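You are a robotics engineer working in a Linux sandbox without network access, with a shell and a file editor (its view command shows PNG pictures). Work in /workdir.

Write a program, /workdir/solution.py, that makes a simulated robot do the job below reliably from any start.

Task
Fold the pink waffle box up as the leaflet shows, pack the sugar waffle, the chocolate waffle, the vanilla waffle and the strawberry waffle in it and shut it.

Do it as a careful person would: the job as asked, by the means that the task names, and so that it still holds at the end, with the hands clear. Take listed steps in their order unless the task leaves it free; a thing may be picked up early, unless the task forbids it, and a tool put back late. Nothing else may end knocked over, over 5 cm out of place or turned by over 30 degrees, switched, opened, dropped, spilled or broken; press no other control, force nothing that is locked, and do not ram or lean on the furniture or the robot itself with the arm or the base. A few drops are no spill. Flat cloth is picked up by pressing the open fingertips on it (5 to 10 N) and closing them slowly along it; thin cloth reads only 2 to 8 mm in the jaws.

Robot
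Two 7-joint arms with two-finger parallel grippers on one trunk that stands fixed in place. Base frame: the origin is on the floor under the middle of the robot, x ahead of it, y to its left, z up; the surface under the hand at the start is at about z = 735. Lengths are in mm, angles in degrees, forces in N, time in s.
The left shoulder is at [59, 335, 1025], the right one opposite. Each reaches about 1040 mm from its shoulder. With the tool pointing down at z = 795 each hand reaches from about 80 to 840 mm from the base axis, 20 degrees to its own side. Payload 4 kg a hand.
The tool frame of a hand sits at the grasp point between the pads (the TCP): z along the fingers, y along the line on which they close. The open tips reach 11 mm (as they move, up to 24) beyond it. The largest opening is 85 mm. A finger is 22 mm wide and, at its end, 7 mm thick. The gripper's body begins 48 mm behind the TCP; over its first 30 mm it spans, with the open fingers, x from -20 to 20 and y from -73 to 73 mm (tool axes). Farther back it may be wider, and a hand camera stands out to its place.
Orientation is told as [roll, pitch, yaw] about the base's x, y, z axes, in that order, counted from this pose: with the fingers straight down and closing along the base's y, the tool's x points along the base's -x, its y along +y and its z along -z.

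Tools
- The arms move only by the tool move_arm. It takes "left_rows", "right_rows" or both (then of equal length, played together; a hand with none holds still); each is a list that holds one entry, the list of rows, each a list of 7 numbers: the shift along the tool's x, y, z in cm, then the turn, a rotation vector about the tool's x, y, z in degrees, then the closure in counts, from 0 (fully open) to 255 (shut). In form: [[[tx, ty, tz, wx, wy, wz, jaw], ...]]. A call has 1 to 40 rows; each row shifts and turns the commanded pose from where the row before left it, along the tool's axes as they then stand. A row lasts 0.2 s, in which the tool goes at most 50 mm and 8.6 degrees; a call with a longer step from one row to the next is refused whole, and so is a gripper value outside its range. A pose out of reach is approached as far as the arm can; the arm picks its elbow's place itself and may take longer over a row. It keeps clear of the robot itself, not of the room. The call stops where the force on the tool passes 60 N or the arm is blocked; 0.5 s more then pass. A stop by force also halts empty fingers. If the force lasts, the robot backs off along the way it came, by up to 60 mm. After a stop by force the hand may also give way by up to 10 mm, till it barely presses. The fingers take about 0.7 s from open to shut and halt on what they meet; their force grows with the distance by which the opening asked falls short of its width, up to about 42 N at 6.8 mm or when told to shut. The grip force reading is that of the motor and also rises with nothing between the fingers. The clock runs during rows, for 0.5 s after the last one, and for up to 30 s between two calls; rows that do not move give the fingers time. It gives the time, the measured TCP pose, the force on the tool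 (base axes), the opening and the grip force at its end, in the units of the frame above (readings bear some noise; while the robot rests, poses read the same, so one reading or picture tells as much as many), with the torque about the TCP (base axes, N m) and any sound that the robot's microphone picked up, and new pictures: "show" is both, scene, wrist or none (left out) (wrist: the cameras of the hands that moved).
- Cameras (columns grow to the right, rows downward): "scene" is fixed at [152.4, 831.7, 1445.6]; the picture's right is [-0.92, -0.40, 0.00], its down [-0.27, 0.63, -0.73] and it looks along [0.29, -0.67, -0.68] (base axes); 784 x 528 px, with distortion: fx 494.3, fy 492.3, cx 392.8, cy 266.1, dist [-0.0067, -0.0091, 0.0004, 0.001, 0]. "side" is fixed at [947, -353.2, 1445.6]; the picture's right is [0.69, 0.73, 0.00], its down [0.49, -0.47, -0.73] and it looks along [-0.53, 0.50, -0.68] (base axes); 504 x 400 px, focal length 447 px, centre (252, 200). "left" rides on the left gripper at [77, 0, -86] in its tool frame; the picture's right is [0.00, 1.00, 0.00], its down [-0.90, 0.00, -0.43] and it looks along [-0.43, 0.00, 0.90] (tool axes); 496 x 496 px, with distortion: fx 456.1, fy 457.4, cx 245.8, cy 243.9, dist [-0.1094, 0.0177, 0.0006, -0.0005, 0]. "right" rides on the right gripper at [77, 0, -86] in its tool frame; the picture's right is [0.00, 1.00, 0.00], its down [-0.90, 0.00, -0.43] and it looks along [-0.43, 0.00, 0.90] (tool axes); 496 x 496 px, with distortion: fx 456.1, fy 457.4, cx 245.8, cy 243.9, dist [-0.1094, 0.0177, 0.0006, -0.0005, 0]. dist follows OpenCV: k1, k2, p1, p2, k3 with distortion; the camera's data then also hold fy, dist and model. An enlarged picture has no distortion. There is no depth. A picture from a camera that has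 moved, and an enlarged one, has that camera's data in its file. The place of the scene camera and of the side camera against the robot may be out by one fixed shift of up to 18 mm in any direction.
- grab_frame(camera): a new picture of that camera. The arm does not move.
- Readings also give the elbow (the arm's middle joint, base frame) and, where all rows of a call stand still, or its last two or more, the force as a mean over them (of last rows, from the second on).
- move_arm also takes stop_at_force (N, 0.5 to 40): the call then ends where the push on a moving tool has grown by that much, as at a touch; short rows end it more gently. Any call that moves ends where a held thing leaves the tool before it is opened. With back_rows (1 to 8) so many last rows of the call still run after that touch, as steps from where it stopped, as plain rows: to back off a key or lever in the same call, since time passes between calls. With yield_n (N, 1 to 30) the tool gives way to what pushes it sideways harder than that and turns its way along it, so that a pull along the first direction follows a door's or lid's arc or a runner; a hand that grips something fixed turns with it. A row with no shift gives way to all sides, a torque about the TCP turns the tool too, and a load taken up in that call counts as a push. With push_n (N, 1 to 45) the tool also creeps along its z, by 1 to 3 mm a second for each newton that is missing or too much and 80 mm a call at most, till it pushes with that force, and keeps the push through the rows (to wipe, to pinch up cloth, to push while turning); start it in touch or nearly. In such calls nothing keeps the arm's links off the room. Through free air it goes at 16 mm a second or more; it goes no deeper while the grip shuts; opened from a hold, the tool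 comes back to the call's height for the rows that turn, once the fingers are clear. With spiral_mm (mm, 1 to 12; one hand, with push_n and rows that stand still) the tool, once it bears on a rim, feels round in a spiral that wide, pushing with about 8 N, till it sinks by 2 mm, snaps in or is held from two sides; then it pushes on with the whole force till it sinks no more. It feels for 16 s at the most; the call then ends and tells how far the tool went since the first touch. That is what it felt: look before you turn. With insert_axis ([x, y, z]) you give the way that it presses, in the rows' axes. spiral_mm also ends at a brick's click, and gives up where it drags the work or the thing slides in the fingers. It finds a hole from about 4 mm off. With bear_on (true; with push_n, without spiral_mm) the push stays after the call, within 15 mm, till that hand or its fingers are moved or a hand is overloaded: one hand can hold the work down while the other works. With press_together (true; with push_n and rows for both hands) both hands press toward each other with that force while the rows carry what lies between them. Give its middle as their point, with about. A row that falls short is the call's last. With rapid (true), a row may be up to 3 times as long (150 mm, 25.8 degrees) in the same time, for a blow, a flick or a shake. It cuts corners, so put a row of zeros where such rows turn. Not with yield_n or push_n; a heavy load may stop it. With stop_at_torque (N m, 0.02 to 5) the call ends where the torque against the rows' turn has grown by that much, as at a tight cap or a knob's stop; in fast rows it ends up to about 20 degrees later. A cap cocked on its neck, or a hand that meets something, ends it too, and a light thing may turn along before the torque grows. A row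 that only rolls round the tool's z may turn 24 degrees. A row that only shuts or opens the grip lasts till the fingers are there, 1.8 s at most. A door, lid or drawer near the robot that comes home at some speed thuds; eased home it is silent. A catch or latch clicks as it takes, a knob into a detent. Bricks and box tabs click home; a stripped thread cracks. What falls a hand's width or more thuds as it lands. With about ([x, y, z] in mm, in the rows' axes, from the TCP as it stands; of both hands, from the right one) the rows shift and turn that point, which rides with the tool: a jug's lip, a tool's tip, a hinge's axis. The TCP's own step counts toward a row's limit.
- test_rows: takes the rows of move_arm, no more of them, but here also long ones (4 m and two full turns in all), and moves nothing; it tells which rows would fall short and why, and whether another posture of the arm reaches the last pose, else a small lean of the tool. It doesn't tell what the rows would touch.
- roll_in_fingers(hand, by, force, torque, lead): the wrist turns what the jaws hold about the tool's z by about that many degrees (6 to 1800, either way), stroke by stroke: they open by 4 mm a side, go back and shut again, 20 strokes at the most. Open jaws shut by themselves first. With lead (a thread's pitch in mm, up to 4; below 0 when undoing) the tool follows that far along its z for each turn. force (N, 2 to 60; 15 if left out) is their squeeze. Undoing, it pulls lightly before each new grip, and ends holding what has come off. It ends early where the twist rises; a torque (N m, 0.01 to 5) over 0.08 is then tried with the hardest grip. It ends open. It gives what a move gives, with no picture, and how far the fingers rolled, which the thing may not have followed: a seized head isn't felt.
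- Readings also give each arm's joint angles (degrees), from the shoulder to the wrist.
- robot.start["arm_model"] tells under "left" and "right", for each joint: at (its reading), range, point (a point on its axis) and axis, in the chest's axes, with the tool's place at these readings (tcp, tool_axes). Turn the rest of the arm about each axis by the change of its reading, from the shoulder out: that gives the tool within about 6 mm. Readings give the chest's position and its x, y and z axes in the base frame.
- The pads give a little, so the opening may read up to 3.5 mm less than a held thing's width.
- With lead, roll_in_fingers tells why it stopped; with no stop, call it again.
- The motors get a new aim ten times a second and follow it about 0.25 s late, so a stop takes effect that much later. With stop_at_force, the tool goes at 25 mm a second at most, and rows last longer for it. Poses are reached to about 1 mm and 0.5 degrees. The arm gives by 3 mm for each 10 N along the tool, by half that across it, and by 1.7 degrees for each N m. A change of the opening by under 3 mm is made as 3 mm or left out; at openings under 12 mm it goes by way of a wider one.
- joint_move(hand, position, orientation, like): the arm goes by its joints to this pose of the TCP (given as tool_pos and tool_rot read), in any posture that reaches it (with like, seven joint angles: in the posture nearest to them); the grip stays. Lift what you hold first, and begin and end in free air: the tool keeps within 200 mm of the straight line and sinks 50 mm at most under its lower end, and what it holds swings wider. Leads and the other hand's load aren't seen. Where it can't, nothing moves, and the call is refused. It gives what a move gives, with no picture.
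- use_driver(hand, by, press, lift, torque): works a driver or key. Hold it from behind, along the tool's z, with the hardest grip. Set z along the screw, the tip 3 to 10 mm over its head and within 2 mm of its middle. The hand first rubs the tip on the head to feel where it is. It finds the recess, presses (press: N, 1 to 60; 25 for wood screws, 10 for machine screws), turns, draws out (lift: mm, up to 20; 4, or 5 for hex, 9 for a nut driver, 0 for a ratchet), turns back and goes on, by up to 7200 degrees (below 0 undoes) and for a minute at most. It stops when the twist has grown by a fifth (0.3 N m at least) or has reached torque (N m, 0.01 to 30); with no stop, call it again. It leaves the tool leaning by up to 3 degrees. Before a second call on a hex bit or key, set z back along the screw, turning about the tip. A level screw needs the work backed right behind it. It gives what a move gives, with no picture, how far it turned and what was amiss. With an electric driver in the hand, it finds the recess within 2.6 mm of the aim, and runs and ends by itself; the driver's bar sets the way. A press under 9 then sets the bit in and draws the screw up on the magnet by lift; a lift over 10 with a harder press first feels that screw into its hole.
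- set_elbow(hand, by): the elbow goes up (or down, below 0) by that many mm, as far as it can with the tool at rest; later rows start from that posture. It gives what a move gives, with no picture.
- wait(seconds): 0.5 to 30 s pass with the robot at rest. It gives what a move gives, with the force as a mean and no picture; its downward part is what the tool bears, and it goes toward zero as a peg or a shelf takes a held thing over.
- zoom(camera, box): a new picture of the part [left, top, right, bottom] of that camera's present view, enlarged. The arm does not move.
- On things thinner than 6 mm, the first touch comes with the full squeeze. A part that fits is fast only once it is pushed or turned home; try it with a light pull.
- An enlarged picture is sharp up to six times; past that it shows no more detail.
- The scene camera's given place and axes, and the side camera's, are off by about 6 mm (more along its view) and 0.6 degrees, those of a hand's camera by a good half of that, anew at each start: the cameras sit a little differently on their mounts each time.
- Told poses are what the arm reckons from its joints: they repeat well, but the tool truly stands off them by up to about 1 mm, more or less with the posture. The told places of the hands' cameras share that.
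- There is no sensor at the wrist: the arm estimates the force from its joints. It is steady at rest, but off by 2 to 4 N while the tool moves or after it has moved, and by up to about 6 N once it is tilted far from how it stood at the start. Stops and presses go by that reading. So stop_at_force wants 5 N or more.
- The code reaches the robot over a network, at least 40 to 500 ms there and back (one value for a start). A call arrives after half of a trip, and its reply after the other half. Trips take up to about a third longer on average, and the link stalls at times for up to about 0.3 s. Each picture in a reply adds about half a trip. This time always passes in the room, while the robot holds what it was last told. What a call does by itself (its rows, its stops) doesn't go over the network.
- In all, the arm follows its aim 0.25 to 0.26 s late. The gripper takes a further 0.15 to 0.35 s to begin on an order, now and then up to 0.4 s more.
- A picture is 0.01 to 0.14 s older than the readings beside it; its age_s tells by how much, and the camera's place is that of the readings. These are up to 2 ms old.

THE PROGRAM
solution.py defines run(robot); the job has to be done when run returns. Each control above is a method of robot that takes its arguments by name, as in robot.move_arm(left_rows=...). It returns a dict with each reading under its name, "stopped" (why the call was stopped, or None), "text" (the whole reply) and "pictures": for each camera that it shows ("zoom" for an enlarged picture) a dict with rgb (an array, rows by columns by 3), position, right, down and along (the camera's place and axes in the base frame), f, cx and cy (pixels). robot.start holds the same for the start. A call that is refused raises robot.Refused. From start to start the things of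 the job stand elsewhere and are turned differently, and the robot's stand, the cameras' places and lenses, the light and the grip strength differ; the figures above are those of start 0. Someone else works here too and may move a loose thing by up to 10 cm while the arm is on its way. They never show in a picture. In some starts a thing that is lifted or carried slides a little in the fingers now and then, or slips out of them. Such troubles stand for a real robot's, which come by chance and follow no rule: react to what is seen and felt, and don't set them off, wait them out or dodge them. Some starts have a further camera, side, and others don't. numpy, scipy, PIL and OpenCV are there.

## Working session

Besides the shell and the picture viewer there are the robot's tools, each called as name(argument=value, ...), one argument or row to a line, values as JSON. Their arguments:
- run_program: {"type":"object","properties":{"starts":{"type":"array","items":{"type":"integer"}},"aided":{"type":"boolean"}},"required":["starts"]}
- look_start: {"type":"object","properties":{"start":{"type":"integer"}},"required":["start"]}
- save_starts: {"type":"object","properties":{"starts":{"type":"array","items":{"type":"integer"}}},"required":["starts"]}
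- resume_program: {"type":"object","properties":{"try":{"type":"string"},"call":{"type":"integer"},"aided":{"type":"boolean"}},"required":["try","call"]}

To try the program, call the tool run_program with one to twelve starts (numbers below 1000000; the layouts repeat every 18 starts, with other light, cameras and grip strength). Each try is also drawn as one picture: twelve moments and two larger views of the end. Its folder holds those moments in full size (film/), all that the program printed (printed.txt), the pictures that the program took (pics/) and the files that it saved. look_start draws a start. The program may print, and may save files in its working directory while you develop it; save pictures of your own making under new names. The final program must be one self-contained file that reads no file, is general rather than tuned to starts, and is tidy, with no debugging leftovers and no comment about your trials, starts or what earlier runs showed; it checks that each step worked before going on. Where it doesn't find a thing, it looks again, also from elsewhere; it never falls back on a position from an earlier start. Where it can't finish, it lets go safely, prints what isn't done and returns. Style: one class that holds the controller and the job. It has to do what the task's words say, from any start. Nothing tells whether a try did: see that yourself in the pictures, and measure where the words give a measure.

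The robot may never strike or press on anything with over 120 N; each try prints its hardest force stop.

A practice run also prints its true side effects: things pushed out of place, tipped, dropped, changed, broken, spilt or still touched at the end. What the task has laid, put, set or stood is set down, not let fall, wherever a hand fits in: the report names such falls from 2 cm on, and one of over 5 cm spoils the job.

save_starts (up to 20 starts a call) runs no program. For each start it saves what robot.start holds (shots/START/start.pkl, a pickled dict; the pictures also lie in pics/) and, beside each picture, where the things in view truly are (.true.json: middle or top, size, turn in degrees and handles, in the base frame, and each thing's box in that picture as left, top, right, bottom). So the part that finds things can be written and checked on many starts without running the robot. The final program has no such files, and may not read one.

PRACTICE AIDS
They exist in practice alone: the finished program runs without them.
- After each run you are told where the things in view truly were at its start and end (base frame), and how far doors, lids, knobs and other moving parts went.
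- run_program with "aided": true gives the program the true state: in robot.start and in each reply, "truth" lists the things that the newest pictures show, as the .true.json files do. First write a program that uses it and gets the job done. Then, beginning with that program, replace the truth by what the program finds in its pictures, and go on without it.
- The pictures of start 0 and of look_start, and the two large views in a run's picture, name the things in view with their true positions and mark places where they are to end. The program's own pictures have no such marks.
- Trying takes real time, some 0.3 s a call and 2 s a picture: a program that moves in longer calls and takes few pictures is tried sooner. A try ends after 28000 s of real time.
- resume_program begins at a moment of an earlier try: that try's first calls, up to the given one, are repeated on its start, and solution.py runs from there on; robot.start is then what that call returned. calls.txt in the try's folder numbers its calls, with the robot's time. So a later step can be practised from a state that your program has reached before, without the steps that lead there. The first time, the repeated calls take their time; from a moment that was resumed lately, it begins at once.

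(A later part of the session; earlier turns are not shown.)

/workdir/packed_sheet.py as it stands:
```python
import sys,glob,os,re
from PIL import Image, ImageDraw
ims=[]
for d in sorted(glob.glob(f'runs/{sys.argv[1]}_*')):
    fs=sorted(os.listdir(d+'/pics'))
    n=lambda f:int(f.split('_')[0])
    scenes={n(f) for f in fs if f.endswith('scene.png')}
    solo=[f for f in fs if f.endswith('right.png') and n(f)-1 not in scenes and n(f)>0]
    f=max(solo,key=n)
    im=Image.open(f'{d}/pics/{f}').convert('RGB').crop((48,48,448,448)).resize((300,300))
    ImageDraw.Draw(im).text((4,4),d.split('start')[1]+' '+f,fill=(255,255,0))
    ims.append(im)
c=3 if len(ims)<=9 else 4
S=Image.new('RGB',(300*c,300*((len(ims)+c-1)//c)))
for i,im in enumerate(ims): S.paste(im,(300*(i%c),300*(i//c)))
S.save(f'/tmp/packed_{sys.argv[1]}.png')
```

run_program(
  starts=[6029,6027,6014],
)

```text
start 6029: the program ran to its end; ended at 759 s after 457 calls; force stops 0; side effects: none; picture: runs/112_start6029/film.png
truly, at the start (base frame, mm): pink waffle box middle [367.0, 151.0, 736.0], turned -17.0 degrees; sugar waffle middle [414.0, -273.0, 749.0], turned -31.0 degrees; pink waffle box inside top [367.0, 153.0, 737.0], turned -17.0 degrees; chocolate waffle middle [455.0, -210.0, 749.0], turned -36.0 degrees; vanilla waffle middle [318.0, -211.0, 749.0], turned -34.0 degrees; strawberry waffle middle [360.0, -147.0, 749.0], turned -30.0 degrees; pink waffle box right side middle [492.0, 113.0, 736.0], turned to 0.0 degrees (shut 90.0, open 0.0); waffle tray middle [387.0, -210.0, 741.0], turned -123.0 degrees; pink waffle box right front ear middle [459.0, 6.0, 736.0], turned to -0.0 degrees (shut 90.0, open 0.0); pink waffle box right back ear middle [523.0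, 218.0, 736.0], turned to 0.0 degrees (shut 90.0, open 0.0); pink waffle box front wall middle [335.0, 46.0, 736.0], turned to -0.0 degrees (shut 90.0, open 0.0); pink waffle box back wall middle [399.0, 257.0, 736.0], turned to -0.0 degrees (shut 90.0, open 0.0); pink waffle box wall top middle [327.0, 20.0, 736.0], turned to -0.0 degrees (shut 90.0, open 0.0); pink waffle box inner wall middle [319.0, -5.0, 736.0], turned to -0.0 degrees (shut 90.0, open 0.0); waffle box leaflet middle [735.0, 184.0, 868.0], turned -79.0 degrees; pink waffle box left side middle [242.0, 189.0, 736.0], turned to 0.0 degrees (shut 90.0, open 0.0)
truly, at the end (base frame, mm): pink waffle box middle [487.0, 8.0, 736.0], turned 12.0 degrees; pink waffle box inside top [487.0, 10.0, 737.0], turned 12.0 degrees; pink waffle box wall top middle [505.0, -73.0, 785.0], turned to 84.6 degrees (shut 90.0, open 0.0); pink waffle box front wall middle [506.0, -76.0, 761.0], turned to 89.4 degrees (shut 90.0, open 0.0); pink waffle box inner wall middle [504.0, -70.0, 761.0], turned to 94.6 degrees (shut 90.0, open 0.0); pink waffle box lid flap middle [503.0, -66.0, 758.0], turned to 85.1 degrees (shut 90.0, open 0.0); pink waffle box lid middle [486.0, 14.0, 782.0], turned to 94.7 degrees (shut 90.0, open 0.0); pink waffle box right lid wing middle [586.0, 33.0, 762.0], turned to 90.1 degrees (shut 90.0, open 0.0); pink waffle box left lid wing middle [386.0, -10.0, 762.0], turned to 89.5 degrees (shut 90.0, open 0.0); pink waffle box right side middle [591.0, 31.0, 761.0], turned to 90.4 degrees (shut 90.0, open 0.0); pink waffle box left side middle [383.0, -14.0, 761.0], turned to 89.6 degrees (shut 90.0, open 0.0); pink waffle box back wall middle [469.0, 93.0, 761.0], turned to 87.6 degrees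 (shut 90.0, open 0.0); waffle tray middle [387.0, -210.0, 741.0], turned -123.0 degrees; waffle box leaflet middle [735.0, 184.0, 868.0], turned -79.0 degrees
truly, parts that move: pink waffle box right side turns from 90 (shut) to 0 (open) degrees: 0 at the start, 0 to 142.1 on the way, 90.4 at the end; pink waffle box right front ear turns from 90 (shut) to 0 (open) degrees: -0 at the start, -13 to 146.6 on the way, 89.6 at the end; pink waffle box right back ear turns from 90 (shut) to 0 (open) degrees: 0 at the start, -13 to 147.8 on the way, 89.5 at the end; pink waffle box front wall turns from 90 (shut) to 0 (open) degrees: -0 at the start, -0 to 89.8 on the way, 89.4 at the end; pink waffle box back wall turns from 90 (shut) to 0 (open) degrees: -0 at the start, -0.1 to 91.1 on the way, 87.6 at the end; pink waffle box wall top turns from 90 (shut) to 0 (open) degrees: -0 at the start, -0 to 98.6 on the way, 84.6 at the end; pink waffle box inner wall turns from 90 (shut) to 0 (open) degrees: -0 at the start, -0 to 108.6 on the way, 94.6 at the end; pink waffle box left side turns from 90 (shut) to 0 (open) degrees: 0 at the start, 0 to 142.1 on the way, 89.6 at the end
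The box is folded, packed and shut.

start 6027: the program ran to its end; ended at 834 s after 456 calls; force stops 0; side effects: none; picture: runs/112_start6027/film.png
truly, at the start (base frame, mm): pink waffle box middle [418.0, 72.0, 736.0], turned -7.0 degrees; sugar waffle middle [403.0, -232.0, 749.0], turned 115.0 degrees; pink waffle box inside top [419.0, 74.0, 737.0], turned -7.0 degrees; chocolate waffle middle [333.0, -262.0, 749.0], turned 110.0 degrees; vanilla waffle middle [448.0, -337.0, 749.0], turned 112.0 degrees; strawberry waffle middle [378.0, -367.0, 749.0], turned 116.0 degrees; pink waffle box front wall middle [405.0, -37.0, 736.0], turned to -0.0 degrees (shut 90.0, open 0.0); pink waffle box wall top middle [402.0, -64.0, 736.0], turned to -0.0 degrees (shut 90.0, open 0.0); pink waffle box inner wall middle [398.0, -90.0, 736.0], turned to -0.0 degrees (shut 90.0, open 0.0); pink waffle box left front ear middle [275.0, -23.0, 736.0], turned to -0.0 degrees (shut 90.0, open 0.0); pink waffle box left side middle [289.0, 89.0, 736.0], turned to 0.0 degrees (shut 90.0, open 0.0); pink waffle box right front ear middle [534.0, -55.0, 736.0], turned to -0.0 degrees (shut 90.0, open 0.0); pink waffle box right side middle [548.0, 56.0, 736.0], turned to 0.0 degrees (shut 90.0, open 0.0); pink waffle box back wall middle [432.0, 182.0, 736.0], turned to -0.0 degrees (shut 90.0, open 0.0); pink waffle box left back ear middle [303.0, 197.0, 736.0], turned to 0.0 degrees (shut 90.0, open 0.0); pink waffle box right back ear middle [561.0, 165.0, 736.0], turned to 0.0 degrees (shut 90.0, open 0.0)
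truly, at the end (base frame, mm): pink waffle box middle [492.0, 48.0, 736.0], turned 0.0 degrees; pink waffle box inside top [492.0, 49.0, 737.0], turned 0.0 degrees; pink waffle box wall top middle [491.0, -35.0, 785.0], turned to 84.5 degrees (shut 90.0, open 0.0); pink waffle box front wall middle [491.0, -38.0, 761.0], turned to 89.4 degrees (shut 90.0, open 0.0); pink waffle box inner wall middle [491.0, -32.0, 762.0], turned to 94.6 degrees (shut 90.0, open 0.0); pink waffle box lid flap middle [492.0, -28.0, 758.0], turned to 85.1 degrees (shut 90.0, open 0.0); pink waffle box lid middle [492.0, 54.0, 782.0], turned to 94.7 degrees (shut 90.0, open 0.0); pink waffle box left lid wing middle [390.0, 52.0, 762.0], turned to 90.0 degrees (shut 90.0, open 0.0); pink waffle box right lid wing middle [595.0, 51.0, 762.0], turned to 89.1 degrees (shut 90.0, open 0.0); pink waffle box left side middle [386.0, 49.0, 761.0], turned to 89.6 degrees (shut 90.0, open 0.0); pink waffle box right side middle [598.0, 47.0, 761.0], turned to 90.6 degrees (shut 90.0, open 0.0); pink waffle box back wall middle [493.0, 135.0, 761.0], turned to 87.6 degrees (shut 90.0, open 0.0); waffle tray middle [390.0, -299.0, 741.0], turned 23.0 degrees; waffle box leaflet middle [797.0, 45.0, 868.0], turned -108.0 degrees
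truly, parts that move: pink waffle box front wall turns from 90 (shut) to 0 (open) degrees: -0 at the start, -0 to 90.7 on the way, 89.4 at the end; pink waffle box wall top turns from 90 (shut) to 0 (open) degrees: -0 at the start, -0 to 99.7 on the way, 84.5 at the end; pink waffle box inner wall turns from 90 (shut) to 0 (open) degrees: -0 at the start, -0 to 107.7 on the way, 94.6 at the end; pink waffle box left front ear turns from 90 (shut) to 0 (open) degrees: -0 at the start, -18.5 to 148.3 on the way, 89.6 at the end; pink waffle box left side turns from 90 (shut) to 0 (open) degrees: 0 at the start, 0 to 143.9 on the way, 89.6 at the end; pink waffle box right front ear turns from 90 (shut) to 0 (open) degrees: -0 at the start, -11.8 to 146.1 on the way, 89.6 at the end; pink waffle box right side turns from 90 (shut) to 0 (open) degrees: 0 at the start, 0 to 141.5 on the way, 90.6 at the end; pink waffle box back wall turns from 90 (shut) to 0 (open) degrees: -0 at the start, -0.1 to 91 on the way, 87.6 at the end
The box is folded, packed and shut.

start 6014: the program ran to its end; ended at 856 s after 519 calls; force stops 0; side effects: none; picture: runs/112_start6014/film.png
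truly, at the start (base frame, mm): pink waffle box middle [400.0, 254.0, 736.0], turned 9.0 degrees; sugar waffle middle [446.0, -116.0, 749.0], turned 158.0 degrees; pink waffle box inside top [400.0, 255.0, 737.0], turned 9.0 degrees; chocolate waffle middle [415.0, -185.0, 749.0], turned 153.0 degrees; vanilla waffle middle [551.0, -163.0, 749.0], turned 155.0 degrees; strawberry waffle middle [520.0, -232.0, 749.0], turned 159.0 degrees; waffle tray middle [483.0, -174.0, 741.0], turned 66.0 degrees; pink waffle box right side middle [529.0, 274.0, 736.0], turned to 0.0 degrees (shut 90.0, open 0.0); pink waffle box right front ear middle [547.0, 164.0, 736.0], turned to -0.0 degrees (shut 90.0, open 0.0); pink waffle box front wall middle [418.0, 145.0, 736.0], turned to -0.0 degrees (shut 90.0, open 0.0); pink waffle box wall top middle [422.0, 118.0, 736.0], turned to -0.0 degrees (shut 90.0, open 0.0); pink waffle box inner wall middle [426.0, 92.0, 736.0], turned to -0.0 degrees (shut 90.0, open 0.0); pink waffle box right back ear middle [511.0, 382.0, 736.0], turned to 0.0 degrees (shut 90.0, open 0.0); pink waffle box back wall middle [383.0, 362.0, 736.0], turned to -0.0 degrees (shut 90.0, open 0.0); waffle box leaflet middle [783.0, 182.0, 868.0], turned -90.0 degrees; pink waffle box left side middle [271.0, 233.0, 736.0], turned to 0.0 degrees (shut 90.0, open 0.0)
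truly, at the end (base frame, mm): pink waffle box middle [487.0, 73.0, 736.0], turned 0.0 degrees; pink waffle box inside top [487.0, 74.0, 737.0], turned 0.0 degrees; pink waffle box wall top middle [488.0, -10.0, 785.0], turned to 90.3 degrees (shut 90.0, open 0.0); pink waffle box front wall middle [488.0, -13.0, 761.0], turned to 89.4 degrees (shut 90.0, open 0.0); pink waffle box inner wall middle [488.0, -7.0, 761.0], turned to 88.9 degrees (shut 90.0, open 0.0); pink waffle box lid flap middle [488.0, -3.0, 758.0], turned to 85.1 degrees (shut 90.0, open 0.0); pink waffle box lid middle [487.0, 79.0, 782.0], turned to 94.7 degrees (shut 90.0, open 0.0); pink waffle box right lid wing middle [590.0, 77.0, 762.0], turned to 88.9 degrees (shut 90.0, open 0.0); pink waffle box left lid wing middle [385.0, 76.0, 762.0], turned to 90.4 degrees (shut 90.0, open 0.0); pink waffle box right side middle [593.0, 73.0, 761.0], turned to 90.4 degrees (shut 90.0, open 0.0); pink waffle box left side middle [381.0, 72.0, 761.0], turned to 89.6 degrees (shut 90.0, open 0.0); waffle tray middle [483.0, -174.0, 741.0], turned 66.0 degrees; pink waffle box back wall middle [487.0, 159.0, 761.0], turned to 87.6 degrees (shut 90.0, open 0.0); waffle box leaflet middle [783.0, 182.0, 868.0], turned -90.0 degrees
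truly, parts that move: pink waffle box right side turns from 90 (shut) to 0 (open) degrees: 0 at the start, 0 to 142.5 on the way, 90.4 at the end; pink waffle box right front ear turns from 90 (shut) to 0 (open) degrees: -0 at the start, -0.6 to 146.8 on the way, 89.6 at the end; pink waffle box front wall turns from 90 (shut) to 0 (open) degrees: -0 at the start, -0 to 90.7 on the way, 89.4 at the end; pink waffle box wall top turns from 90 (shut) to 0 (open) degrees: -0 at the start, -0 to 97.8 on the way, 90.3 at the end; pink waffle box inner wall turns from 90 (shut) to 0 (open) degrees: -0 at the start, -0 to 107.5 on the way, 88.9 at the end; pink waffle box right back ear turns from 90 (shut) to 0 (open) degrees: 0 at the start, -13.8 to 148.6 on the way, 89.5 at the end; pink waffle box back wall turns from 90 (shut) to 0 (open) degrees: -0 at the start, -0.1 to 91.2 on the way, 87.6 at the end; pink waffle box left side turns from 90 (shut) to 0 (open) degrees: 0 at the start, 0 to 143.5 on the way, 89.6 at the end
The box is folded, packed and shut.
```

```bash
cd /workdir && cmp solution.py final_v11.py && echo same && wc solution.py && ls runs | tail -5 && python3 packed_sheet.py 112; cat runs/112_start6014/printed.txt
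```

```text
same
 1345  9193 74923 solution.py
110_start4096
111_start4043
112_start6014
112_start6027
112_start6029
The box is folded, packed and shut.
```

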